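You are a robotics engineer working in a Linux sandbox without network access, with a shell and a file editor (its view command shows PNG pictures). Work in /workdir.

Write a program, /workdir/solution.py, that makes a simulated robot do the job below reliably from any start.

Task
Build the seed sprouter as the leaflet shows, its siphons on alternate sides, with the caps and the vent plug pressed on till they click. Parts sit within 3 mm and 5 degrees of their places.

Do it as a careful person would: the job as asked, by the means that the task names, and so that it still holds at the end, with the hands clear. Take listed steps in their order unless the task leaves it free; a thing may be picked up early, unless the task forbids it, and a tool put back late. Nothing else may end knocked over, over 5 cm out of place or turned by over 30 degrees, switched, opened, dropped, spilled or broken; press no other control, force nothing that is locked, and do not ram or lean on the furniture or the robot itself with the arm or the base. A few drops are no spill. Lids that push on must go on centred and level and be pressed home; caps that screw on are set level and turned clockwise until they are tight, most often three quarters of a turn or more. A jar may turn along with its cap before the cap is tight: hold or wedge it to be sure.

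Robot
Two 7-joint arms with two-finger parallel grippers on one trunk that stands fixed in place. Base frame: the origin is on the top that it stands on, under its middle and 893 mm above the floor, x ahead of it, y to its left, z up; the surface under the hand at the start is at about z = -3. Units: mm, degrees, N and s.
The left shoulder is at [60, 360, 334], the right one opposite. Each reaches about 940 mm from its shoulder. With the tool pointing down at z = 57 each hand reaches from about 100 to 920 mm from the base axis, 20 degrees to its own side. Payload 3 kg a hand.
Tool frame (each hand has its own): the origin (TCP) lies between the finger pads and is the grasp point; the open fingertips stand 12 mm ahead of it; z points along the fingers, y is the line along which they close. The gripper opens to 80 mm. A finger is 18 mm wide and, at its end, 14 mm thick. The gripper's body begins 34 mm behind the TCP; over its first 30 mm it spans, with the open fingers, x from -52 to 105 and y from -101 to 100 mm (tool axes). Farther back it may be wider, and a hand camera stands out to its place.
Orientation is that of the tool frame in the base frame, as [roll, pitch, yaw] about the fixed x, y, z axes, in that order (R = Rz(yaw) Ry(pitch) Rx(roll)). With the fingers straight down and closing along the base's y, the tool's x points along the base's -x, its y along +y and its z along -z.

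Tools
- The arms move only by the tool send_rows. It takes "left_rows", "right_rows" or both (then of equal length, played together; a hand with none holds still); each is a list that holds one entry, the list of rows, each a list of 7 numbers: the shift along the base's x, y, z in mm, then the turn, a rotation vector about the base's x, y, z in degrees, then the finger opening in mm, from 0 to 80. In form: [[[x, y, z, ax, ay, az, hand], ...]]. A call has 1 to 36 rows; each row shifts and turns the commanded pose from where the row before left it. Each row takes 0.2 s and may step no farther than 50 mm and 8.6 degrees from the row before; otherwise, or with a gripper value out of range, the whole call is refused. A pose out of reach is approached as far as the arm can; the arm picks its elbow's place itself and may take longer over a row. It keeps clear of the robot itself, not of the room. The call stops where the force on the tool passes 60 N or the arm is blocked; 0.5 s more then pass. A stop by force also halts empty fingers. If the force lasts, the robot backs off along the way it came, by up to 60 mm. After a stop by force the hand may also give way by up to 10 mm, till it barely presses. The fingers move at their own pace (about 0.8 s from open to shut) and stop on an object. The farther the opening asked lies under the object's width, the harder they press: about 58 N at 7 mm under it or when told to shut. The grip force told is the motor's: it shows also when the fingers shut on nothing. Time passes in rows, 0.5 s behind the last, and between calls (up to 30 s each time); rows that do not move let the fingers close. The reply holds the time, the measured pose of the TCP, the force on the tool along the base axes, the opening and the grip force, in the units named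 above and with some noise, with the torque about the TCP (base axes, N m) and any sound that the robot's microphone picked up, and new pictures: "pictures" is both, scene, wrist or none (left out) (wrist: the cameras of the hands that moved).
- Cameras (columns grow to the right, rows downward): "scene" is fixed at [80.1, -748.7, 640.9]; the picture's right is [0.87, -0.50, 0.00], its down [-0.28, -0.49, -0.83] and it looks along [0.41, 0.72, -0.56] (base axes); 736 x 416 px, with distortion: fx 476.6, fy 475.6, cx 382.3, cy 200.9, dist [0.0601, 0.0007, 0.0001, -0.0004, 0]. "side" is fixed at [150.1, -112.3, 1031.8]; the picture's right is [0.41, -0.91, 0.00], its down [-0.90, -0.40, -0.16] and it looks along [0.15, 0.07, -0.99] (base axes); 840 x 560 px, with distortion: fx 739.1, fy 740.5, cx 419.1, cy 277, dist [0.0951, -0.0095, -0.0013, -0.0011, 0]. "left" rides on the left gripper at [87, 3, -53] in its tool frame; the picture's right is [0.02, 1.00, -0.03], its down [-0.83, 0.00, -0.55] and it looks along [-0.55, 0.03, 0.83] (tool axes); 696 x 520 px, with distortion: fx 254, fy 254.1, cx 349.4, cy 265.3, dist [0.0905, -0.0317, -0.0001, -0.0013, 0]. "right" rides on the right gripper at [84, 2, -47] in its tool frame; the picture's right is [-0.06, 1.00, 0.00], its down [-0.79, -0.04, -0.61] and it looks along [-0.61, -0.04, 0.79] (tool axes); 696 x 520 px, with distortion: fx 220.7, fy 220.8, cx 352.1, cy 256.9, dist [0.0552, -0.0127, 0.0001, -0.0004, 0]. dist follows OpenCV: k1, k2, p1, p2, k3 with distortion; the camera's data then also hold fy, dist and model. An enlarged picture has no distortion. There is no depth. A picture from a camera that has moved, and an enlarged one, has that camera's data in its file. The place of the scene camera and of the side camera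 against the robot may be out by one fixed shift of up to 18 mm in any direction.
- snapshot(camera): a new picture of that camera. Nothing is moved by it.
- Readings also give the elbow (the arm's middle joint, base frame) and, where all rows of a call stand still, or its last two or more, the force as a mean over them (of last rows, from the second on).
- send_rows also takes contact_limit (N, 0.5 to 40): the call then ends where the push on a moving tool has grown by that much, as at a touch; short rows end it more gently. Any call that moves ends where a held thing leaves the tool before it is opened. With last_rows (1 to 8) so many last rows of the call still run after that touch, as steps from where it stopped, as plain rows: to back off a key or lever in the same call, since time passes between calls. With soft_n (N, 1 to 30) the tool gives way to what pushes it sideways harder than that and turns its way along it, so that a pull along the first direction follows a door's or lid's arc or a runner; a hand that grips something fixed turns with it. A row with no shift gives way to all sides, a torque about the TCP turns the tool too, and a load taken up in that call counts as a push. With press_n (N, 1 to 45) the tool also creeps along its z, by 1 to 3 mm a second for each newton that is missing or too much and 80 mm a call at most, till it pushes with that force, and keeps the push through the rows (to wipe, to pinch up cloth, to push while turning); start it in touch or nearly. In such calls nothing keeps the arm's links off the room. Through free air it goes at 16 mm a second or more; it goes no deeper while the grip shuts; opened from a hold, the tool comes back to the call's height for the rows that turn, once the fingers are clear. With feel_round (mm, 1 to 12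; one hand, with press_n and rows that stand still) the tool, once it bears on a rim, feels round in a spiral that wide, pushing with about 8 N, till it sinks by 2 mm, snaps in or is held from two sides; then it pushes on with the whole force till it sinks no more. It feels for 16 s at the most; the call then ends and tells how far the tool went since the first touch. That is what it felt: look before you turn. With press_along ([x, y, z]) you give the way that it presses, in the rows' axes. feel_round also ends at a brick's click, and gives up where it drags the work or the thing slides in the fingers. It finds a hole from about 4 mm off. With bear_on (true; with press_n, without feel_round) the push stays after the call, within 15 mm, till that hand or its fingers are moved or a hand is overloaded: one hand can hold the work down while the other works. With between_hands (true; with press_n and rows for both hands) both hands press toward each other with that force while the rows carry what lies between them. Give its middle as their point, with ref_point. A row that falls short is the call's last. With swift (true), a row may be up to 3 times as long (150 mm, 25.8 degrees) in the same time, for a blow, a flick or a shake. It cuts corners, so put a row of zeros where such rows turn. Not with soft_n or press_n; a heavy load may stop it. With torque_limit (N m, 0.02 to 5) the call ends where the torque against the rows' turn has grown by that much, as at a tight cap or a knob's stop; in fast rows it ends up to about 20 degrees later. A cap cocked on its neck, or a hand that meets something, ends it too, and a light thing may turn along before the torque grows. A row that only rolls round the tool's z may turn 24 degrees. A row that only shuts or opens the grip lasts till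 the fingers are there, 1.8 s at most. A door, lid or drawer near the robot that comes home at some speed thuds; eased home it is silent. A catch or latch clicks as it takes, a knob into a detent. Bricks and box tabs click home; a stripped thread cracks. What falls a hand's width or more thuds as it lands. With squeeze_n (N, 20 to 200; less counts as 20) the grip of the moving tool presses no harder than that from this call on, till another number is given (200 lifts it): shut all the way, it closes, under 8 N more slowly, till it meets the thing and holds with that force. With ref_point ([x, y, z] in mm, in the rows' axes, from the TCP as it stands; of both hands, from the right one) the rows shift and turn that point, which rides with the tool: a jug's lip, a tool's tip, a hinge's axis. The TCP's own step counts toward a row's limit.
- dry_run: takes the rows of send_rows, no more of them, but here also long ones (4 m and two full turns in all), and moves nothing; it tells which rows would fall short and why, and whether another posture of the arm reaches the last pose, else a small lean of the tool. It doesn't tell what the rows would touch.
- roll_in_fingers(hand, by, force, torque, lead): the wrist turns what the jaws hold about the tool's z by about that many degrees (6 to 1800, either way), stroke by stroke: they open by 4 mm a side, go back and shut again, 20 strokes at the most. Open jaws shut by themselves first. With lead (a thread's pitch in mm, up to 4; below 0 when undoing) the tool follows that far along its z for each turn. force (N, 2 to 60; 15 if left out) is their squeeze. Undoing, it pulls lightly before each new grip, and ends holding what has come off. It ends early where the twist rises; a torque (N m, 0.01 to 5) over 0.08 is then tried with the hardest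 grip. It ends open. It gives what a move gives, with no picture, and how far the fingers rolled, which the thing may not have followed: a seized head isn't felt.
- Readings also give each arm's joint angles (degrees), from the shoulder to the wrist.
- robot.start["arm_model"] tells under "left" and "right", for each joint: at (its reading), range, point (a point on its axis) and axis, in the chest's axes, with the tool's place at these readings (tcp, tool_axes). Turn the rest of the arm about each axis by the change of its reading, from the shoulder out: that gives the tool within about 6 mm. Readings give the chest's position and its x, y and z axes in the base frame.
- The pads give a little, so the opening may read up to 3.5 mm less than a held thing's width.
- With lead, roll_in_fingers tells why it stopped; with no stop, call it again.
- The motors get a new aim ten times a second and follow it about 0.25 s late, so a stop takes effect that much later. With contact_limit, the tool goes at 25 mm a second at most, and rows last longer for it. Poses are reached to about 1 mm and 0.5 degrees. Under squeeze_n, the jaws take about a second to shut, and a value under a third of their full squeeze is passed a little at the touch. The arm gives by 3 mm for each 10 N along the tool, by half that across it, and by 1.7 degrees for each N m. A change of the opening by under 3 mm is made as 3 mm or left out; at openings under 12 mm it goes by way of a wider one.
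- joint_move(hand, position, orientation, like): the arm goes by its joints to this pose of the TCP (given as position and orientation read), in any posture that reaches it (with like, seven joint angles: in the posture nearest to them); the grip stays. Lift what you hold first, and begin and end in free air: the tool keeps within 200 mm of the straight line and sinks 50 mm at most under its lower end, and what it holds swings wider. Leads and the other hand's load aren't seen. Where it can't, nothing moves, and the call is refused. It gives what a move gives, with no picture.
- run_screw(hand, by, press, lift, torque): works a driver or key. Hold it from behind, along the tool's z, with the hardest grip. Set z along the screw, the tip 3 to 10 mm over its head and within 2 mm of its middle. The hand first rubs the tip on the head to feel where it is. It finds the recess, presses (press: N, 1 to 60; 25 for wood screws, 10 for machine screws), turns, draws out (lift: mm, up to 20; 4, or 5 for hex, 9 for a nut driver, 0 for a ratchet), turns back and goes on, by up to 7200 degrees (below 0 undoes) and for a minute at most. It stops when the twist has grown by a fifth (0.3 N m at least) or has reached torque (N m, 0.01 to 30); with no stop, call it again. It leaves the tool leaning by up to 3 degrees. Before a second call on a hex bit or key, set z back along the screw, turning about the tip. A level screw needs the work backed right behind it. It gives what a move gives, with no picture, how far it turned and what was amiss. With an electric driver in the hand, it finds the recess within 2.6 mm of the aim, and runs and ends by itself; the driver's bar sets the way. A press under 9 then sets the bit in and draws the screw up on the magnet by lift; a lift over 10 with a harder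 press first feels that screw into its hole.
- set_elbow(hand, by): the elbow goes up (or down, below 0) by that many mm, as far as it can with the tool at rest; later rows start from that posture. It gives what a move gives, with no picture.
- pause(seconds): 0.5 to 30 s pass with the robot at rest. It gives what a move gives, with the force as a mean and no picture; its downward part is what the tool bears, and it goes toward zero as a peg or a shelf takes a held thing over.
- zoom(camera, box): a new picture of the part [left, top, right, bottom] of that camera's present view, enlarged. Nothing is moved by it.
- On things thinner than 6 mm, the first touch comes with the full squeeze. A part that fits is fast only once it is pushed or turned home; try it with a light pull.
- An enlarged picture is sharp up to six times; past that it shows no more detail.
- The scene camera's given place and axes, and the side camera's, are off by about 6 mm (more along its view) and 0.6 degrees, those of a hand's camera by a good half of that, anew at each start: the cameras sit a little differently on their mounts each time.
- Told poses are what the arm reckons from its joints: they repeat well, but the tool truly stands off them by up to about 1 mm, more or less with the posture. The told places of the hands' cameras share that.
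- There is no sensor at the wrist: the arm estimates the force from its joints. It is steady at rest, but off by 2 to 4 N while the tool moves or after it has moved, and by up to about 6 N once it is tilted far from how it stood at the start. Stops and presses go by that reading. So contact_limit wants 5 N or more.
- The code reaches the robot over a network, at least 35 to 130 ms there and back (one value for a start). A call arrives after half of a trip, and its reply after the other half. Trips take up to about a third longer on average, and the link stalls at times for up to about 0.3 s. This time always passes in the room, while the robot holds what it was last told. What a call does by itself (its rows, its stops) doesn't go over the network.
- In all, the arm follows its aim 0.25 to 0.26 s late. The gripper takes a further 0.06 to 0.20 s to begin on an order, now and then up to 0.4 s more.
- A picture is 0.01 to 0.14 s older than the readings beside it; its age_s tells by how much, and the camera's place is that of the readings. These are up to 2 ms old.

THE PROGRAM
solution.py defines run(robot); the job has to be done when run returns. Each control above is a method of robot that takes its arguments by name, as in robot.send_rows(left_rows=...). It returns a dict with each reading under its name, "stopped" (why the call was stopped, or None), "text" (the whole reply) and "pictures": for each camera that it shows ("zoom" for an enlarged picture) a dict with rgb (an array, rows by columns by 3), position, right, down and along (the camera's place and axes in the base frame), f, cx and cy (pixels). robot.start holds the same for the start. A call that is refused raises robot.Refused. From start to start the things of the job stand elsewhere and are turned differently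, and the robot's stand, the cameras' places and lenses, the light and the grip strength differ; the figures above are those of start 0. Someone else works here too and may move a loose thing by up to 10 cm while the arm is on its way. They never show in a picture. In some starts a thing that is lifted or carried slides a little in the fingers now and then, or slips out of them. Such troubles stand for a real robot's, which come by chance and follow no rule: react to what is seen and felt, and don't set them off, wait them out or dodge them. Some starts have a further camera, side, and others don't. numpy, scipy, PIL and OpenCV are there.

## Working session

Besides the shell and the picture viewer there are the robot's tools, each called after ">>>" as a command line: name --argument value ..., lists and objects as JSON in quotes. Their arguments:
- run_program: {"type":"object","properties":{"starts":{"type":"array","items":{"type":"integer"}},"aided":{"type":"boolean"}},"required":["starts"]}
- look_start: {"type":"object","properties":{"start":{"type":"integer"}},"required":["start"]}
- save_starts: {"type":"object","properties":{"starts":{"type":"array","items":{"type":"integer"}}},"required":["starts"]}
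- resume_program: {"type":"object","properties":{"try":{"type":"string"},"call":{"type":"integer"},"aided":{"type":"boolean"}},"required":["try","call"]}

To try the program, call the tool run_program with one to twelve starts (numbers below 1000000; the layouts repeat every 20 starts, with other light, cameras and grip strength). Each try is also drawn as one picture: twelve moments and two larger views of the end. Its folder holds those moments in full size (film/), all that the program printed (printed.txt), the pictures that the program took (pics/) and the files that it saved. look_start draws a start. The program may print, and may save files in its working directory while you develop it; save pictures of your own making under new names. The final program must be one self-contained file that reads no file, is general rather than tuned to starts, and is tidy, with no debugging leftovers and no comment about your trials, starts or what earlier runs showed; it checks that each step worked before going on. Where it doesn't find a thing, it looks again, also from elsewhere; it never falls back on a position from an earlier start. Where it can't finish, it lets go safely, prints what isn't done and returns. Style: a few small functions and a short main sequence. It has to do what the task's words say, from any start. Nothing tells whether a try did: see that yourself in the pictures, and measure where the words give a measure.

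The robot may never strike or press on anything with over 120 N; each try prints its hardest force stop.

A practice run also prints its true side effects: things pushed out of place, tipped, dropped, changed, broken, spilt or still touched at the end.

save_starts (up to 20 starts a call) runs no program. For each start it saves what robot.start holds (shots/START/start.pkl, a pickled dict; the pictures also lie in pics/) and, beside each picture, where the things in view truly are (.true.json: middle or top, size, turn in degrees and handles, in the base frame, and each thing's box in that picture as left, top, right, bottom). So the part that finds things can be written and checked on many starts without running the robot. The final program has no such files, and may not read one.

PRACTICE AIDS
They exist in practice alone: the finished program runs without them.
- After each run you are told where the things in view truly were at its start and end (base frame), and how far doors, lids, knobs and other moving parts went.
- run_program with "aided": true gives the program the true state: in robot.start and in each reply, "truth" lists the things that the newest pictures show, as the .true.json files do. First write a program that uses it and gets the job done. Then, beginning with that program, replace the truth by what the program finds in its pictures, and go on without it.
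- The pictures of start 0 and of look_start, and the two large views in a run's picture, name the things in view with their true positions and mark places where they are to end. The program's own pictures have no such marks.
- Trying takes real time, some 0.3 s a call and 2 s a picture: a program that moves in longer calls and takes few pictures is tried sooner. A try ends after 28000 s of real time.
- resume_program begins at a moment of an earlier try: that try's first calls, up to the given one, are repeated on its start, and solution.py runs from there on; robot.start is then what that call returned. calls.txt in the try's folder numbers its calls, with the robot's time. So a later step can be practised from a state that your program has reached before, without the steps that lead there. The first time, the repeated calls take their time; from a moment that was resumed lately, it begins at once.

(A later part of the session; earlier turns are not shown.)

View /tmp/o.png

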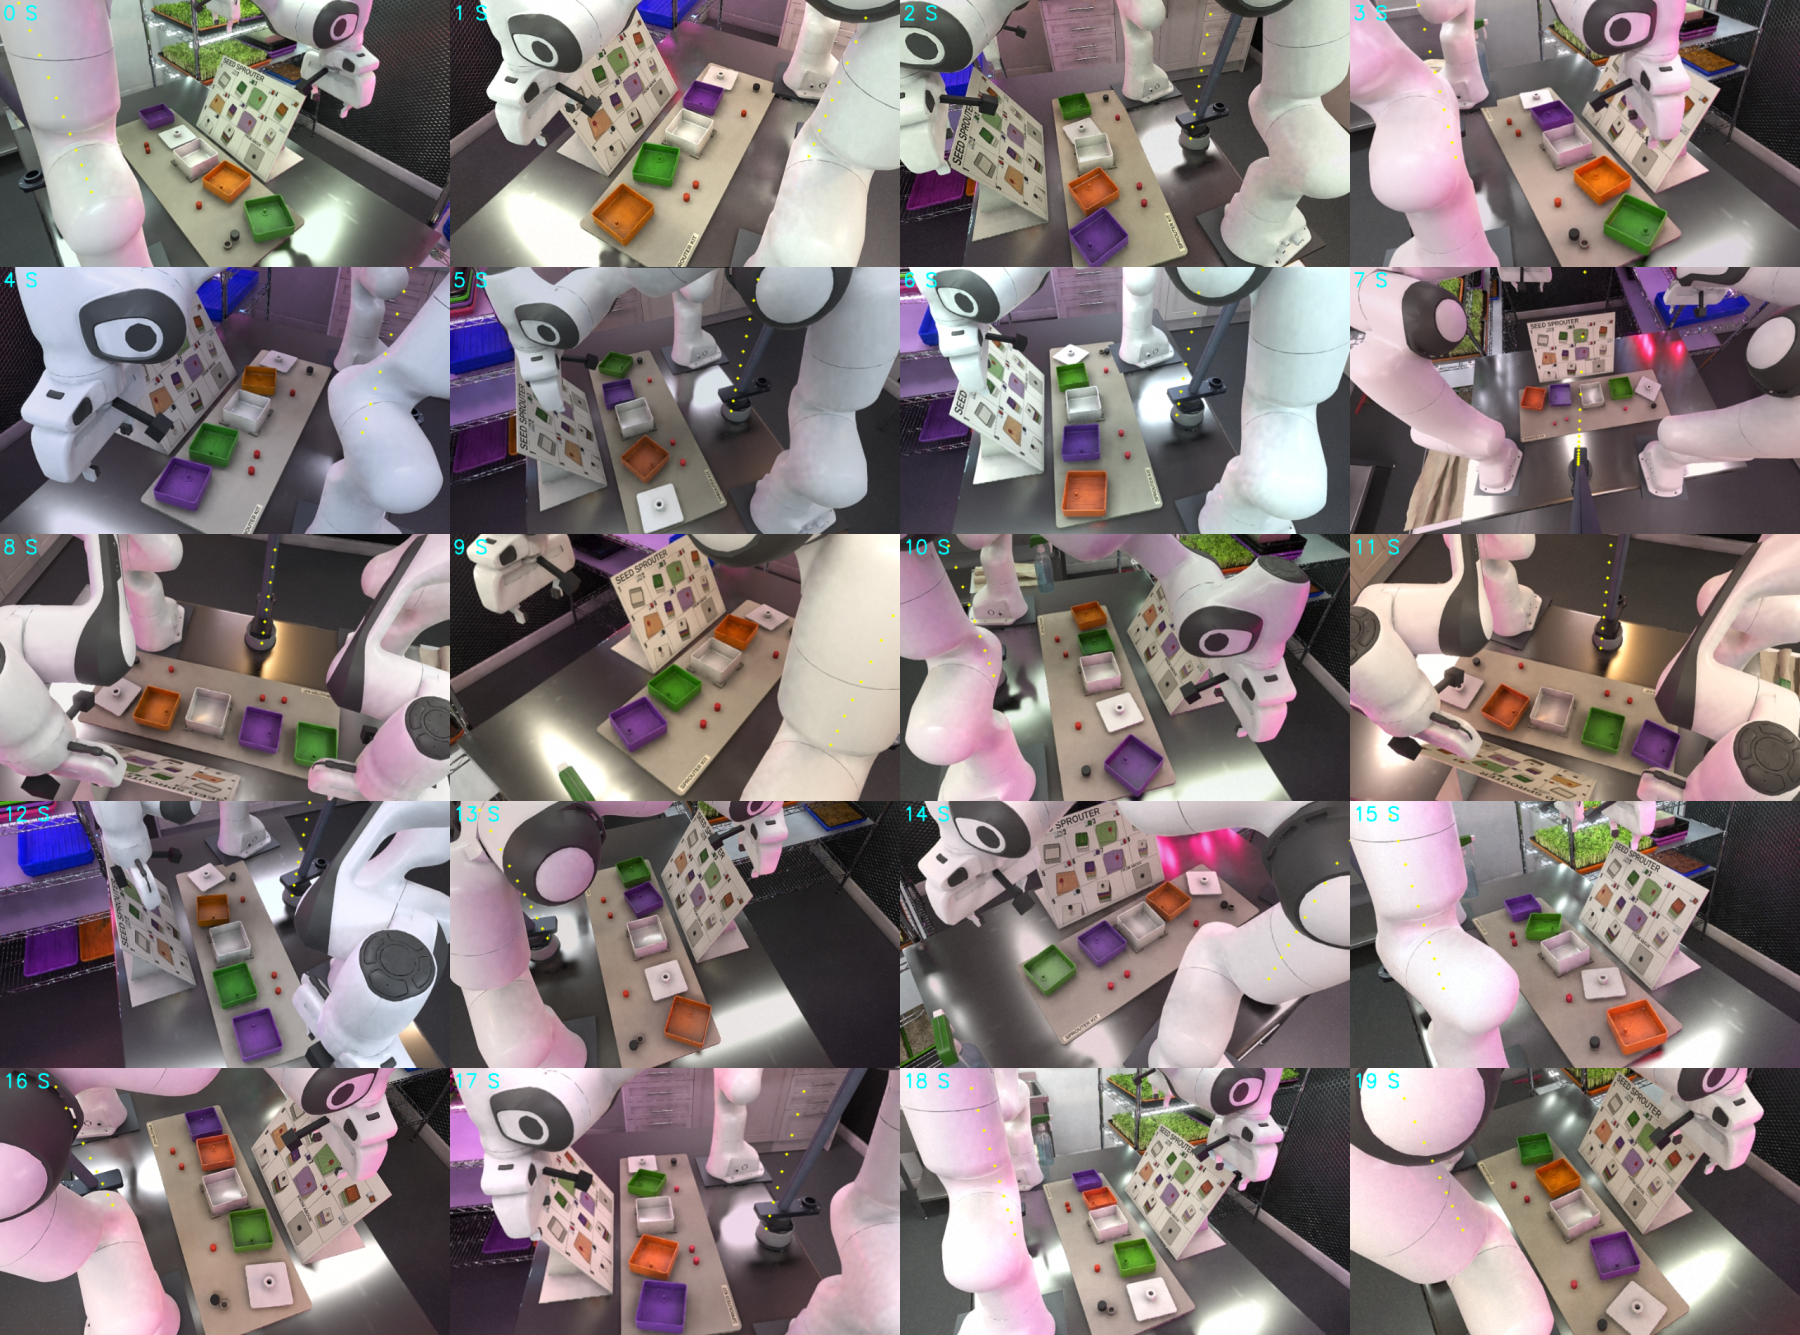

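```bash
cd /workdir && wc -l src/*.py && cat src/1_parts.py src/3_arm.py
```

```text
  129 src/1_parts.py
  249 src/2_vision.py
  142 src/3_arm.py
   56 src/4_plan.py
  370 src/5_job.py
  108 src/9_dev.py
 1054 total
"""Build the seed sprouter: three tiers with their siphon caps, then the lid and its vent plug.

Lengths are in mm, angles in degrees. A pose is a 4 x 4 matrix in the base frame. A part's frame
lies in the middle of its foot, z up; a tier's x points to its siphon. A hand's frame is the tool's,
turned over: z runs up the wrist, the fingers close along y and the camera stands at -x.
"""
import itertools
from contextlib import suppress
from dataclasses import dataclass, replace

import cv2
import numpy as np
from scipy.ndimage import maximum_filter1d
from scipy.optimize import least_squares
from scipy.spatial.transform import Rotation


class Trouble(Exception):
    """A step did not turn out as it should."""


# ---------------------------------------------------------------- poses

def frame(x=0.0, y=0.0, z=0.0, yaw=0.0, pitch=0.0, roll=0.0):
    pose = np.eye(4)
    pose[:3, :3] = Rotation.from_euler("ZYX", [yaw, pitch, roll], degrees=True).as_matrix()
    pose[:3, 3] = x, y, z
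    return pose


def coords(pose):
    """The six numbers from which frame() makes this pose."""
    return np.r_[pose[:3, 3], Rotation.from_matrix(pose[:3, :3]).as_euler("ZYX", degrees=True)]


def apply(pose, points):
    return np.asarray(points, float) @ pose[:3, :3].T + pose[:3, 3]


def raised(pose, height, up=(0, 0, 1)):
    return frame(*np.multiply(height, up)) @ pose


def unit(vectors):
    return vectors / np.linalg.norm(vectors, axis=-1, keepdims=True)


def lattice(*axes):
    return np.stack(np.meshgrid(*axes, indexing="ij"), -1)


inverse = np.linalg.inv


# ---------------------------------------------------------------- the kit

@dataclass(eq=False)
class Part:
    """A part's widest body is a prism with rounded corners; all its sizes go with scale."""
    name: str
    tint: tuple     # weights on L, a, b under which it stands out
    width: float
    corner: float
    low: float      # the body's lower and upper edge, and the whole part's height
    high: float
    top: float
    bevel: float = 0.0
    inset: float = 0.0      # how far the foot stands back from the body
    pose: np.ndarray = None
    scale: float = 1.0
    stance: int = 0         # a cap or plug may be pitched within its frame: 90 on its side, 180 on its head
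    support: float = 0.0    # how well the pictures bear out the pose, from 0 to 1

    @property
    def round(self):
        return 2 * self.corner >= self.width

    def at(self, points):
        return apply(self.pose, self.scale * np.asarray(points, float))

    def outline(self):
        """Points round the body, seen from above, and their outward normals."""
        flat = self.width / 2 - self.corner
        arc = np.exp(0.5j * np.pi * np.arange(0.5, 16, 1 if self.round else 5) / 16)
        side = self.width / 2 + 1j * np.arange(-flat + 1, flat, 3)
        turns = 1j ** np.arange(4)[:, None]
        points = (turns * np.r_[side, flat * (1 + 1j) + self.corner * arc]).ravel()
        normals = (turns * np.r_[np.ones(len(side)), arc]).ravel()
        return [np.c_[v.real, v.imag, 0 * v.real] for v in (points, normals)]

    def rings(self):
        """The outline at the foot, at the body's lower and upper edge and on its bevel."""
        points, normals = self.outline()
        upper = points + [0, 0, self.high]
        return np.array([points - self.inset * normals, points + [0, 0, self.low],
                         upper, upper + self.bevel * ([0, 0, 1] - normals)])

    def resting(self, stance):
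        """The pose within its frame in which it touches the ground, pitched by so much."""
        pose = frame(pitch=stance) @ frame(z=-self.top / 2)
        return raised(pose, -apply(pose, self.rings())[..., 2].min())

    def pieces(self):
        """The convex pieces that make its silhouette: the body, and the stem of a fallen plug."""
        foot, *body = self.rings()
        pieces = [body, [foot, foot + [0, 0, self.low]]] if self.stance and self.inset else [body]
        return [apply(self.resting(self.stance), np.concatenate(piece)) for piece in pieces]

    def hull(self):
        return self.at(apply(self.resting(self.stance), self.rings()).reshape(-1, 3)[::3])

    def distance(self, other):
        return np.linalg.norm((self.pose - other.pose)[:3, 3])

    def overlaps(self, other):
        return np.linalg.norm((self.pose - other.pose)[:2, 3]) < (self.width + other.width) / 2.2


DISH = Part("dish", (1, 0, 0), 110, 8, 0, 49.3, 50, bevel=0.7)
LID = Part("lid", (1, 0, 0), 110, 8, 7, 10, 26)
CAP = Part("cap", (0, 0.95, 0.3), 17, 8.5, 0, 16, 18, bevel=2)
PLUG = Part("plug", (-1, 0, 0), 23.5, 11.75, 9, 21.5, 22.5, bevel=1, inset=6.1)
TIERS = [Part(colour + " tier", tint, 110, 8, 7, 36.3, 37, bevel=0.7) for colour, tint in
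         (("green", (0, -1, 0.2)), ("orange", (0, 0.65, 0.75)), ("purple", (0, 0.35, -0.95)))]
WALL, KNOB = 3.0, 28.0
SIPHON_OFFSET, SIPHON_RADIUS, SIPHON_FOOT, SIPHON_TOP = 26.0, 3.6, 10.0, 20.0
BOARD = np.array([[-385, -175], [385, 125]])    # about the dish: x to the right, y away from the robot

LEAFLET = np.array([[-330, 60], [360, 290]])    # where its panels may lie, in the plane of the sheet

# ---------------------------------------------------------------- the arms

TOOL_TO_HAND = frame(pitch=180)
BODY = np.array([[[-26, -102, 34], [26, 102, 100]], [[26, -20, 46], [52, 20, 100]],
                 [[-108, -24, 44], [-70, 24, 90]], [[-48, -48, 100], [48, 48, 260]]])
FINGERTIP = 12.0
HOVER = 60.0        # the hand's height over a part before it takes it and after it lets go
EYE_TO_HAND = frame(88, 0, -51)
LOOK_DOWN = 35.0    # the hand's pitch at which its camera looks straight down


def finger_boxes(opening):
    finger = np.array([[[-9, 0, -FINGERTIP], [9, 14, 7]], [[-11, 0, 7], [11, 26, 45]]]) + [0, opening / 2, 0]
    return np.r_[finger, finger * [1, -1, 1]]


def box_points(boxes, counts):
    return np.concatenate([lattice(*map(np.linspace, low, high, counts)).reshape(-1, 3) for low, high in boxes])


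def hand_points(opening):
    return np.r_[BODY_POINTS, box_points(finger_boxes(opening), (2, 2, 2))]


BODY_POINTS = box_points(BODY, (3, 7, 3))


class Arm:
    def __init__(self, robot, name, side):
        self.robot, self.name, self.side = robot, name, side
        self.shoulder, self.home = np.array([60, 360 * side, 334.0]), frame(470, 470 * side, 400)
        self.mount, self.opening, self.clicks = np.eye(4), 80.0, 0
        self.note(robot.start)
        self.aim = self.pose
        self.lens = self.look()
        self.lens_hand = self.pose

    def note(self, reply):
        roll, pitch, yaw = reply[self.name + "_orientation"]
        self.pose = frame(*reply[self.name + "_position"], yaw, pitch, roll) @ TOOL_TO_HAND
        self.width = reply[self.name + "_grip_width"]
        self.force = np.array(reply[self.name + "_force"])
        self.clicks += any(word in str(reply.get("heard")) for word in ("snap", "click"))

    @property
    def holding(self):
        return self.opening == 0 and self.width > 1.5

    def twist(self, pose):
        """How far the wrist is turned from the middle of its range."""
        heading = complex(*pose[:2, 0]) / complex(*pose[:2, 3] - self.shoulder[:2])
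        return np.angle(heading * (1 + 1j * self.side), deg=True)

    def wrist(self, pose):
        """About where the wrist joint is."""
        return apply(pose, [*88 * unit(apply(inverse(pose), self.shoulder)[:2]), 207])

    def bend(self, pose):
        """About how far the wrist bends the hand down from the line of the forearm."""
        reach = self.wrist(pose) - self.shoulder
        forearm = np.interp(np.linalg.norm(reach), [250, 430, 600, 700], [68, 58, 42, 24])
        return 90 - forearm + np.degrees(np.arcsin(unit(reach)[2]) + np.arcsin(unit(reach[:2]) @ pose[:2, 2]))

    def between(self, start, end, step=42.0, turn=8.0, pivot=np.eye(4)):
        """Poses after start up to end: the pivot goes straight, the wrist turns the way it can."""
        a, b = coords(start @ pivot), coords(end @ pivot)
        b[3] += 360 * np.round((self.twist(end) - self.twist(start) - b[3] + a[3]) / 360)
        swing = np.linalg.norm(b[3:] - a[3:])
        count = max(1, int(np.ceil(max(np.linalg.norm(b[:3] - a[:3]) / step, swing / turn))))
        return [frame(*c) @ inverse(pivot) for c in np.linspace(a, b, count + 1)[1:]]

    def through(self, stations, **pace):
        return [pose for leg in zip([self.aim, *stations], stations) for pose in self.between(*leg, **pace)]

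    def rows(self, poses):
        rows = [[*(b - a)[:3, 3], *Rotation.from_matrix(b[:3, :3] @ a[:3, :3].T).as_rotvec(degrees=True),
                 self.opening] for a, b in zip([self.aim, *poses], poses)]
        return {self.name + "_rows": [np.array(rows).tolist()]}

    def send(self, poses, **options):
        reply = self.robot.send_rows(**self.rows(poses), **options)
        self.note(reply)
        self.aim = self.pose if reply["stopped"] or "press_n" in options else poses[-1]
        return reply["stopped"]

    def move(self, *stations, **pace):
        poses = self.through(stations, **pace) + [stations[-1]]
        for first in range(0, len(poses), 36):
            stopped = self.send(poses[first:first + 36])
            if stopped or np.abs(coords(inverse(self.aim) @ self.pose)).max() > 5:
                self.aim = self.pose
                raise Trouble(f"the {self.name} arm {stopped or 'fell short'}")

    def lower(self, target, beyond=0, up=(0, 0, 1)):
        """Come down on a pose, and so far beyond it; tells whether something pushed back."""
        self.move(raised(target, 45, up), raised(target, 30, up), step=10)
        lag = frame(*(self.aim - self.pose)[:3, 3])
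        return self.send(self.through([raised(lag @ target, -beyond)], step=5), contact_limit=12)

    def grip(self, opening):
        if opening != self.opening:
            self.opening = opening
            self.send([self.aim] * 3)

    def release(self):
        if self.holding:
            self.grip(min(80, self.width + 11))
        self.move(raised(self.aim, HOVER), step=15)

    def give_up(self):
        """Put down what the fingers hold, right where they are, and rise clear."""
        if self.holding:
            self.send(self.through([raised(self.aim, -300)], step=10), contact_limit=10)
        if self.pose[2, 3] < 250:
            self.release()

    def reaches(self, poses):
        return "every row is in reach" in self.robot.dry_run(**self.rows(poses))["text"]

    def look(self, points=None):
        """A picture from the hand's camera; given points, enlarged on them, with the hand blanked out."""
        if points is None:
            return View(self.robot.snapshot(camera=self.name)["pictures"][self.name], self.mount)
        pixels = self.lens.project(apply(self.lens_hand @ inverse(self.pose), points))
        size = np.array(self.lens.lab.shape[1::-1])
        middle = (pixels.max(0) + pixels.min(0)) / 2
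        half = np.maximum(np.ptp(pixels, axis=0) / 2 + 20, size / 12)
        box = np.r_[np.clip(middle - half, 0, size * 5 / 6), np.clip(middle + half, size / 6, size)]
        reply = self.robot.zoom(camera=self.name, box=np.int32(box).tolist())
        view = View(reply["pictures"]["zoom"], self.mount)
        for solid in (*finger_boxes(self.width), BODY[0]):
            margin = np.sign(solid - solid.mean(0))
            view.hide(apply(self.pose, box_points([solid + margin], (2, 9, 2))))
        return view


    def measure_held(self, part, spread, reach):
        """The part between the fingers, in the hand's frame: as the camera shows it, if it shows it clearly."""
        views = [self.look(np.r_[part.hull(), part.hull() - [0, 0, reach]])]
        seen = best(fit(guess, views, spread, 4) for guess in (part, fit(part, views, spread, reach)))
        return replace(part, pose=inverse(self.pose) @ (seen if seen.support > 0.6 else part).pose)
```

```bash
cd /workdir && cat src/4_plan.py
```

```text
# ---------------------------------------------------------------- planning

def box_distance(points, half, low, high):
    beyond = np.c_[abs(points[:, :2]) - half, np.maximum(low - points[:, 2], points[:, 2] - high)]
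    return np.linalg.norm(np.maximum(beyond, 0), axis=1) + np.minimum(beyond.max(1), 0)


def part_distance(part, points, hollow):
    points = apply(inverse(part.pose), points) / part.scale
    distance = box_distance(points, part.width / 2, 0, part.high)
    if hollow and part.high > 30:
        return np.maximum(distance, -box_distance(points, part.width / 2 - WALL, WALL, 1000))
    return np.minimum(distance, box_distance(points, min(14, part.width / 2), 0, part.top))


def grasps(part):
    """Hand poses in the part's frame that take it, and its width between the pads there."""
    if "tier" in part.name:
        wall = frame(0, (part.width - WALL) / 2 * part.scale, part.top * part.scale - 8)
        return [frame(yaw=side) @ wall @ frame(yaw=yaw) @ frame(-17, pitch=pitch)
                for side in range(0, 360, 90) for yaw in (0, 180) for pitch in (0, 15)], WALL
    shoulder, width = (part.high, KNOB) if part.name == "lid" else (part.low, part.width)
    ground, underside, holds = frame(), part.resting(part.stance) @ frame(z=shoulder * part.scale), []
    for yaw, pitch in itertools.product(range(0, 360, 18), (0, -15, 15, -28, 30, 42, 50, 57)):
        hold = frame(yaw=yaw) @ frame(5 * np.sin(np.radians(pitch)) ** 3, pitch=pitch)
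        for plane in (ground, underside, ground):
            tips = apply(inverse(plane) @ hold, [[-9, 0, -FINGERTIP], [9, 0, -FINGERTIP]])
            hold = raised(hold, max(0, 3 - tips[:, 2].min()), plane[:3, 2])
        holds.append(hold)
    return holds, width


def turned(part, goal):
    """The poses in which a part stands upright at the goal and looks the same."""
    step = 20 if part.round else 90 if part.name == "lid" else 360
    return [goal @ frame(yaw=yaw) @ inverse(part.resting(part.stance)) for yaw in range(0, 360, step)]


def seat(kind, base, siphon_right):
    """Where a part belongs, in the frame of the one that bears it."""
    if kind.name == "cap":
        return frame(SIPHON_OFFSET * base.scale, 0, SIPHON_FOOT * base.scale)
    return frame(z=(base.top - kind.low) * base.scale, yaw=0 if base.name == "dish" and siphon_right else 180)


def ledges(top, kind):
    """The planes on which a fallen part may lie in or on the stack's top part, or lean against it."""
    if kind.round:
        return [raised(top.pose, SIPHON_FOOT)]
    return [top.pose @ frame(yaw=yaw) @ frame(top.width / 2, 0, top.high, pitch=lean)
            for yaw in range(0, 360, 90) for lean in (0, 20, 40, 60)]


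def thinned(stations):
    return stations[:-2:len(stations) // 14 + 1] + stations[-2:]
```

```bash
cd /workdir && cat src/5_job.py
```

```text
class Bench:
    """The two arms and what they know of the board: its frame, the stack and the loose parts."""

    def __init__(self, robot):
        self.arms = [Arm(robot, "left", 1), Arm(robot, "right", -1)]
        self.mishaps = (Trouble, robot.Refused)
        self.board, self.scale = np.eye(4), 1.0
        self.stack, self.loose, self.tried = [], [], []

    @property
    def top(self):
        return [part for part in self.stack if not part.round][-1]

    # ---- keeping clear

    def clearance(self, points, hollow=False):
        """How near the points come to the stack, the loose parts, the leaflet or the board's ends."""
        x, y, z = apply(inverse(self.board), points).T
        leaflet = np.maximum(0.87 * (122 - y) + 0.5 * z, z - 265)
        ends = np.maximum(500 - abs(x), z - 240)
        return np.min([leaflet, ends, *(part_distance(part, points, hollow) for part in self.stack + self.loose)])

    def room(self, arm, pose, points):
        return min(self.clearance(apply(pose, points)), self.clearance([arm.wrist(pose)]) - 72)

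    def lift(self, arm, pose, points, margin):
        """How much higher the hand has to be to have this margin round it."""
        return next((z for z in range(0, 300, 10) if self.room(arm, raised(pose, z), points) > margin), 300)

    def strain(self, arm, pose, fingers):
        """How awkward a hand pose is; infinite where the hand has no room or the arm no reach."""
        stretch, twist, bend = np.linalg.norm(arm.wrist(pose) - arm.shoulder), abs(arm.twist(pose)), arm.bend(pose)
        body = apply(pose, BODY_POINTS)
        if twist > 150 or bend < -8 or not 170 < stretch < 712 or body[:, 2].min() < self.board[2, 3] + 4:
            return np.inf
        room = self.room(arm, pose, BODY_POINTS)
        posts = [np.linalg.norm(body[:, :2] - other.shoulder[:2], axis=1).min() - (0 if other is arm else 25)
                 for other in self.arms] + [np.linalg.norm(body[:, :2] - [25, 0], axis=1).min()]
        if room < 6 or self.clearance(apply(pose, fingers), hollow=True) < 2 or min(posts) < 85:
            return np.inf
        return (max(0, 240 - stretch, stretch - 680) + max(0, 115 - min(posts)) + max(0, twist - 125)
                + max(0, 5 - bend) + 2 * max(0, 25 - room) + 0.02 * (stretch + twist))

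    def route(self, arm, start, end, held=None):
        """Stations from start to end, over whatever is in the way. A held part is kept low."""
        points = hand_points(arm.opening)
        way = [start, *arm.between(start, end, 28, 7.5, frame(*held.pose[:3, 3]) if held else frame())]
        if held:
            points = np.r_[points, held.hull()]
            way = [raised(pose, min(start[2, 3], end[2, 3]) - pose[2, 3]) for pose in way]
        lifts = maximum_filter1d([self.lift(arm, pose, points, 15) for pose in way], 3)
        lifts = np.minimum(np.maximum.accumulate(lifts), np.maximum.accumulate(lifts[::-1])[::-1])
        return [*map(raised, way, lifts), end]

    def go(self, arm, end):
        for other in self.arms:
            if other is not arm:
                self.park(other)
        arm.move(*self.route(arm, arm.aim, end))

    def park(self, arm):
        if np.abs(arm.pose - arm.home).max() > 3:
            try:
                arm.move(*self.route(arm, arm.aim, frame(440, 300 * arm.side, 300)), arm.home)
            except Trouble:
                if arm.pose[2, 3] < 170:
                    raise
            arm.note(arm.robot.joint_move(hand=arm.name, position=arm.home[:3, 3].tolist(),
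                                          orientation=[180, 0, 180], like=[-15, -25, 0, 134, 0, 71, -15]))
            arm.aim = arm.pose

    # ---- looking

    def look_down(self, arm, eye, points):
        heading = np.angle(complex(*(eye - arm.shoulder)[:2]), deg=True) / 2
        pose = frame(*eye, heading, LOOK_DOWN) @ EYE_TO_HAND
        self.go(arm, raised(pose, self.lift(arm, pose, hand_points(80), 25)))
        arm.grip(80)
        return arm.look(points)

    def look_over(self, arm, region, height):
        corners = apply(self.board, lattice(*np.transpose(region), [20]).reshape(-1, 3))
        return self.look_down(arm, apply(self.board, [*np.mean(region, 0) + [0, 15], height]), corners)

    def look_round(self, arm, part):
        """Two close views of a part, from opposite sides."""
        eyes = part.pose[:3, 3] + np.array([[-10, -55, 260], [40, 55, 260]]) * (0.75 if part.round else 1)
        eyes[:, 0] = np.maximum(eyes[:, 0], 215)
        return [self.look_down(arm, eye, replace(part, scale=1.3).hull()) for eye in eyes]

    def calibrate(self, arm):
        views = []
        for x, y, z, yaw, pitch in ((420, 280, 310, -45, -5), (400, 60, 300, 0, -10), (430, -20, 300, 45, 10),
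                                    (430, 170, 300, -70, 10), (420, 50, 330, -170, 45),
                                    (400, -130, 330, -120, 60), (360, -40, 330, -90, LOOK_DOWN)):
            arm.move(frame(x, y * arm.side, z, yaw * arm.side, pitch))
            views.append(arm.look())
        arm.mount = arm.mount @ mount_error(views)

    def find_dish(self, arm):
        for aside in (0, 120, -120):
            region = [[180, aside - 280], [520, aside + 280]]
            view = self.look_over(arm, region, 420)
            for guess in candidates(view, DISH, frame(), region, 3):
                dish = fit(guess, self.look_round(arm, guess), [5, 5, 8, 3, 0, 0, 0.03], 5)
                x, y, z, yaw = coords(dish.pose)[:4]
                if dish.support > 0.7 and abs(z) < 20:
                    return replace(dish, pose=frame(x, y, z, (yaw + 45) % 90 - 135))
        raise Trouble("the drip dish was not found")

    def prepare(self):
        """Calibrate the hands' cameras, find the dish, and make both cameras agree on its height."""
        for arm in self.arms:
            arm.move(raised(arm.aim, max(0, arm.home[2, 3] - arm.aim[2, 3])), arm.home)
        for arm in self.arms:
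            self.calibrate(arm)
            self.stack = self.stack or [self.find_dish(arm)]
            arm.dish = self.inspect(arm, self.stack[0]).pose
            self.park(arm)
        self.board, self.scale = self.stack[0].pose, self.stack[0].scale
        self.board[2, 3] = np.mean([arm.dish[2, 3] for arm in self.arms])
        for arm in self.arms:
            arm.mount = arm.mount @ frame(z=(arm.dish - self.board)[2, 3])

    def read_leaflet(self):
        sheet = self.board @ frame(0, 142, -5, roll=60)
        for arm, aside in itertools.product(self.arms, (15, -70, 100)):
            self.go(arm, self.board @ frame(aside, 0, 380, 90, -10) @ EYE_TO_HAND)
            reading = tier_order(arm.look(apply(sheet, lattice(*LEAFLET.T, [0]).reshape(-1, 3))), sheet)
            if reading:
                return reading
        raise Trouble("the leaflet could not be read")

    def survey(self, kinds, doubtful):
        """Find the loose parts. Those of the doubtful kind may have fallen and get a close look."""
        self.loose, missing = [], list(kinds)
        for arm in self.arms:
            region = np.sort(np.c_[[-40 * arm.side, -BOARD[1, 0] * arm.side], BOARD[:, 1]], axis=0)
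            view = self.look_over(arm, region, 400)
            for kind in (*TIERS, CAP, LID, PLUG):
                for guess in candidates(view, replace(kind, scale=self.scale), self.board, region, 4):
                    if kind in missing and not any(map(guess.overlaps, self.loose + self.stack)):
                        close = arm.look(guess.hull())
                        part = fit(guess, [close], [5, 5, 0.5, 5, 0, 0, 0], 5)
                        if part.support > 0.7:
                            self.loose.append(siphon_ahead(part, close))
                            missing.remove(kind)
        for part in [p for p in self.loose if doubtful and p.name == doubtful.name]:
            self.loose.remove(part)
            part = self.examine(part)
            if part.support > 0.7:
                self.loose.append(part)
            else:
                missing.append(doubtful)
        for kind in missing:
            self.loose = self.search(replace(kind, scale=self.scale)) + self.loose

    def search(self, kind):
        """Look from several places for one more part of a kind: round the board, on it or on other parts."""
        top, guesses, found = self.top, [], []
        for x in (-300, -100, 100, 300):
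            region = [[x - 170, -290], [x + 170, 135]]
            view = self.look_over(self.arms[x > 0], region, 440)
            for ledge in ledges(top, kind):
                guesses += candidates(view, kind, ledge, np.outer([-1, 1], [50 + kind.width] * 2), 2)
            view.hide(np.r_[top.hull(), self.stack[0].hull()])
            for height in [0] if kind.round else [0, 30]:
                guesses += candidates(view, kind, raised(self.board, height), region, 4)
        known = [p for p in self.loose + self.stack if p.name == kind.name]
        guesses = [guess for guess in guesses if all(guess.distance(p) > 15 for p in known)]
        while guesses and len(found) < 5 and all(p.support < 0.85 for p in found):
            guess = best(guesses)
            guesses = [other for other in guesses if other.distance(guess) > 35]
            found.append(self.examine(guess))
        return [best(found)] if found and best(found).support > 0.6 else []

    def examine(self, guess):
        views = self.look_round(self.arms[int(guess.pose[1, 3] < 0)], guess)
        return fit_fallen(guess, views) if guess.round else fit_leaning(guess, views)

    def inspect(self, arm, part):
        """Measure a part of the stack from straight above."""
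        view = self.look_down(arm, part.at([0, 0, part.top + 180]), part.hull())
        return fit(part, [view], [3, 3, 3, 0, 0, 0, 0] if part.round else [3, 3, 3, 3, 2, 2, 0], 6)

    def confirm(self, arm, part):
        """Make sure that a part of the stack sits level in its place, and note just where."""
        seen = self.inspect(arm, part)
        log("RESULT", part.name, arm.name, coords(inverse(part.pose) @ seen.pose), seen.support)
        if seen.support < 0.6 or np.any(abs(coords(inverse(part.pose) @ seen.pose)) > [6, 6, 3, 4, 2, 2]):
            raise Trouble(f"the {part.name} does not sit in its place")
        part.pose = frame(*coords(seen.pose)[:4])

    # ---- planning

    def options(self, part, ends):
        """Ways to bring a part to one of the end poses, the easiest untried first: arm, grasp and end."""
        holds, width = grasps(part)
        taking, leaving = (box_points(finger_boxes(width + gap), (4, 4, 3)) for gap in (14, 10))
        options = []
        for arm, hold in itertools.product(self.arms, holds):
            cost = self.strain(arm, part.pose @ hold, taking) + abs(coords(hold)[4])
            cost += 25 * sum(other is arm and np.allclose(hold, old) for other, old in self.tried)
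            level = [end for end in ends if np.isfinite(cost) and abs(end[2] @ hold[:, 1]) < 0.1]
            costs = np.array([cost + self.strain(arm, end @ hold, leaving) for end in level])
            options += [(costs[n], arm, hold, level[n]) for n in costs.argsort()[:6:3] if np.isfinite(costs[n])]
        return [option[1:] for option in sorted(options, key=lambda option: option[0])[:40]]

    def plan(self, part, ends):
        """The first of these ways that is in reach all along, or None."""
        for arm, hold, end in self.options(part, ends):
            for either in self.arms:
                self.park(either)
            take, leave = part.pose @ hold, end @ hold
            there = self.route(arm, arm.aim, raised(take, HOVER, part.pose[:3, 2]))
            onward = self.route(arm, raised(take, 20), raised(leave, 45), replace(part, pose=inverse(hold)))
            if arm.reaches([*thinned(there), take, *thinned(onward), leave, raised(leave, 120)]):
                log("PLAN", part.name, arm.name, coords(hold))
                self.tried.append((arm, hold))
                return arm, hold, end

    def free_places(self, part):
        """Poses on the board with room round the part."""
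        spots = itertools.product(range(-320, 321, 40), (-115, -60, 0) if part.round else (-95, -40, 15))
        places = [self.board @ frame(*spot) for spot in spots]
        places = [place for place in places if self.clearance(replace(part, pose=place).hull()) > 10 + 30 * part.round]
        places.sort(key=lambda place: np.linalg.norm((place - part.pose)[:2, 3]))
        return [place @ frame(yaw=yaw) for place in places[:20:2] for yaw in range(0, 360, 45 if part.round else 90)]

    # ---- moving parts

    def take(self, arm, part, hold):
        """Look at the part from close by and grip it. Returns it in the hand's frame."""
        width, big = grasps(part)[1], not part.round
        self.go(arm, raised(part.pose @ hold, HOVER, part.pose[:3, 2]))
        arm.grip(80)
        above = arm.look(part.hull())
        part = refind(part, [above], [3, 3, 2 * big, 3 * (big or part.stance > 0), 0, 0, 0])
        arm.grip(width + 14)
        if arm.lower(part.pose @ hold, up=part.pose[:3, 2]):
            raise Trouble(f"the fingers met something on their way to the {part.name}")
        if part.round:
            part = refind(part, [above, arm.look(part.hull())], [3, 3, 3, 0, 0, 0, 0])
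        arm.grip(0)
        if abs(arm.width - width + 0.5) > 1 + width / 10:
            raise Trouble(f"the fingers missed the {part.name}")
        return arm.measure_held(part, [1, 1, 0.3, 2 * big, 0.3, 0.3, 0], 3)

    def set_down(self, arm, held, end):
        """Carry the held part to its end pose and let go of it there."""
        arm.move(raised(arm.aim, 20), step=8)
        arm.move(*self.route(arm, arm.aim, raised(end @ inverse(held.pose), 45), held))
        slide = ([0.3, 0.3, 4, 0, 0, 0, 0], 8) if held.round else ([2, 2, 8, 2, 3, 3, 0], 22)
        target = end @ inverse(arm.measure_held(replace(held, pose=arm.pose @ held.pose), *slide).pose)
        log("SLID", held.name, coords(inverse(target) @ end @ inverse(held.pose)), arm.width)
        arm.lower(target, beyond=8)
        log("GAP", held.name, coords(arm.pose) - coords(target), arm.clicks, arm.force)
        if arm.holding and (arm.pose - target)[2, 3] > 5:
            arm.send([arm.aim] * 5, press_n=10, press_along=[0, 0, -1], feel_round=4)
            log("! FELT", held.name, coords(arm.pose) - coords(target), arm.clicks, arm.force)
        if (arm.pose - target)[2, 3] > 5:
            raise Trouble(f"the {held.name} does not go down into its place")
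        arm.release()

    def carry(self, part, arm, hold, end):
        """Bring a part to its end pose; put it back if it won't go there."""
        self.park(arm)
        held = self.take(arm, part, hold)
        try:
            self.set_down(arm, held, end)
        except Trouble:
            if arm.holding:
                self.set_down(arm, held, part.pose)
            raise

    def press_home(self, arm, part):
        """Press on a cap or the plug with the shut fingertips, harder and harder, till it clicks."""
        fingers = box_points(finger_boxes(0), (4, 4, 3))
        tips = turned(part, raised(part.pose, part.top * part.scale + FINGERTIP))
        target = min(tips, key=lambda pose: self.strain(arm, pose, fingers))
        self.go(arm, raised(target, 45))
        arm.grip(0)
        arm.lower(target, beyond=8)
        touch = arm.pose
        for _ in range(16):
            if not arm.clicks and arm.force[2] < 50:
                arm.send([frame(*(touch - arm.pose)[:2, 3] + 0.08 * arm.force[:2], -2) @ arm.aim])
        log("DRAG", (arm.pose - touch)[:3, 3], arm.force)
        log("PRESSED", coords(arm.pose) - coords(target), arm.clicks, arm.force)
        arm.release()

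    def move_aside(self, part, ends):
        """Put a part down at a free place: turned towards upright, or so that it can go on from there."""
        places, way = self.free_places(part), None
        if part.stance:
            tilted = part.resting(max(0, part.stance - 73))
            ends = [raised(place, 2) @ tilted @ inverse(part.resting(part.stance)) for place in places]
            if part.stance == 180:
                turns = [replace(part, pose=part.pose @ frame(yaw=yaw)) for yaw in range(0, 360, 45)]
                part = max(turns, key=lambda turn: len(self.options(turn, ends[:16])))
            way = self.plan(part, ends)
        elsewhere = (replace(part, pose=place) for place in places)
        handy = (there.pose for there in elsewhere if there.distance(part) > 50 and self.options(there, ends))
        way = way or self.plan(part, list(itertools.islice(handy, 12)))
        if not way:
            raise Trouble(f"no arm can take the {part.name}")
        log("! ASIDE", part.name, part.stance, coords(inverse(self.board) @ part.pose).round(), coords(inverse(self.board) @ way[2]).round())
        self.carry(part, *way)

    def mount(self, part, base, arm, hold, end):
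        """Put a part on the one that bears it, see that it sits there, and press it home if it clicks on."""
        end, arm.clicks = inverse(base.pose) @ end, 0
        self.confirm(arm, base)
        centring = np.clip((arm.dish - base.pose)[:2, 3], -1, 1) * (0.3 if part.round else 1)
        log("DRIFT", (base.pose - arm.dish)[:2, 3])
        self.carry(part, arm, hold, frame(*centring) @ base.pose @ end)
        part = replace(part, pose=base.pose @ end @ part.resting(part.stance), stance=0)
        self.confirm(arm, part)
        for _ in range(2):
            if part.round and not arm.clicks:
                self.press_home(arm, part)
                self.confirm(arm, part)
        if part.round and not arm.clicks:
            raise Trouble(f"the {part.name} did not click")
        self.stack.append(part)

    def add(self, kinds, siphon_right):
        """Add the first of the parts that are left to the stack. Whatever goes wrong, look again."""
        base, self.tried = self.top, []
        for attempt in range(10):
            try:
                if attempt or not self.loose:
                    self.survey(kinds, doubtful=attempt and kinds[0])
                parts = [part for part in self.loose if part.name == kinds[0].name]
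                if not parts:
                    raise Trouble(f"the {kinds[0].name} was not found")
                part = max(parts, key=lambda part: (part.overlaps(base), part.stance))
                self.loose.remove(part)
                ends = turned(part, base.pose @ seat(part, base, siphon_right))
                way = (part.round or not part.overlaps(base)) and self.plan(part, ends)
                if way:
                    return self.mount(part, base, *way)
                self.move_aside(part, ends)
            except self.mishaps as mishap:
                print(f"Looking again for the {kinds[0].name}: {mishap}")
                if str(mishap)[:6] == "no arm" and attempt > 2 or "not found" in str(mishap) and attempt > 1: break  #DEV
                for arm in self.arms:
                    arm.give_up()
        raise Trouble(f"the {kinds[0].name} could not be fitted")


def run(robot):
    bench, left = Bench(robot), [*TIERS, CAP, CAP, CAP, LID, PLUG]
    try:
        bench.prepare()
        (lower, middle, upper), siphon_right = bench.read_leaflet()
        left = [lower, CAP, middle, CAP, upper, CAP, LID, PLUG]
        while left:
            bench.add(left, siphon_right)
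            left.pop(0)
        bench.confirm(bench.arms[0], bench.stack[-2])
        print("The sprouter is built.")
    except bench.mishaps as mishap:
        print(f"Not done: {mishap}. Still to be fitted: {', '.join(kind.name for kind in left) or 'nothing'}.")
    for arm in bench.arms:
        with suppress(*bench.mishaps):
            arm.give_up()
            bench.park(arm)
```

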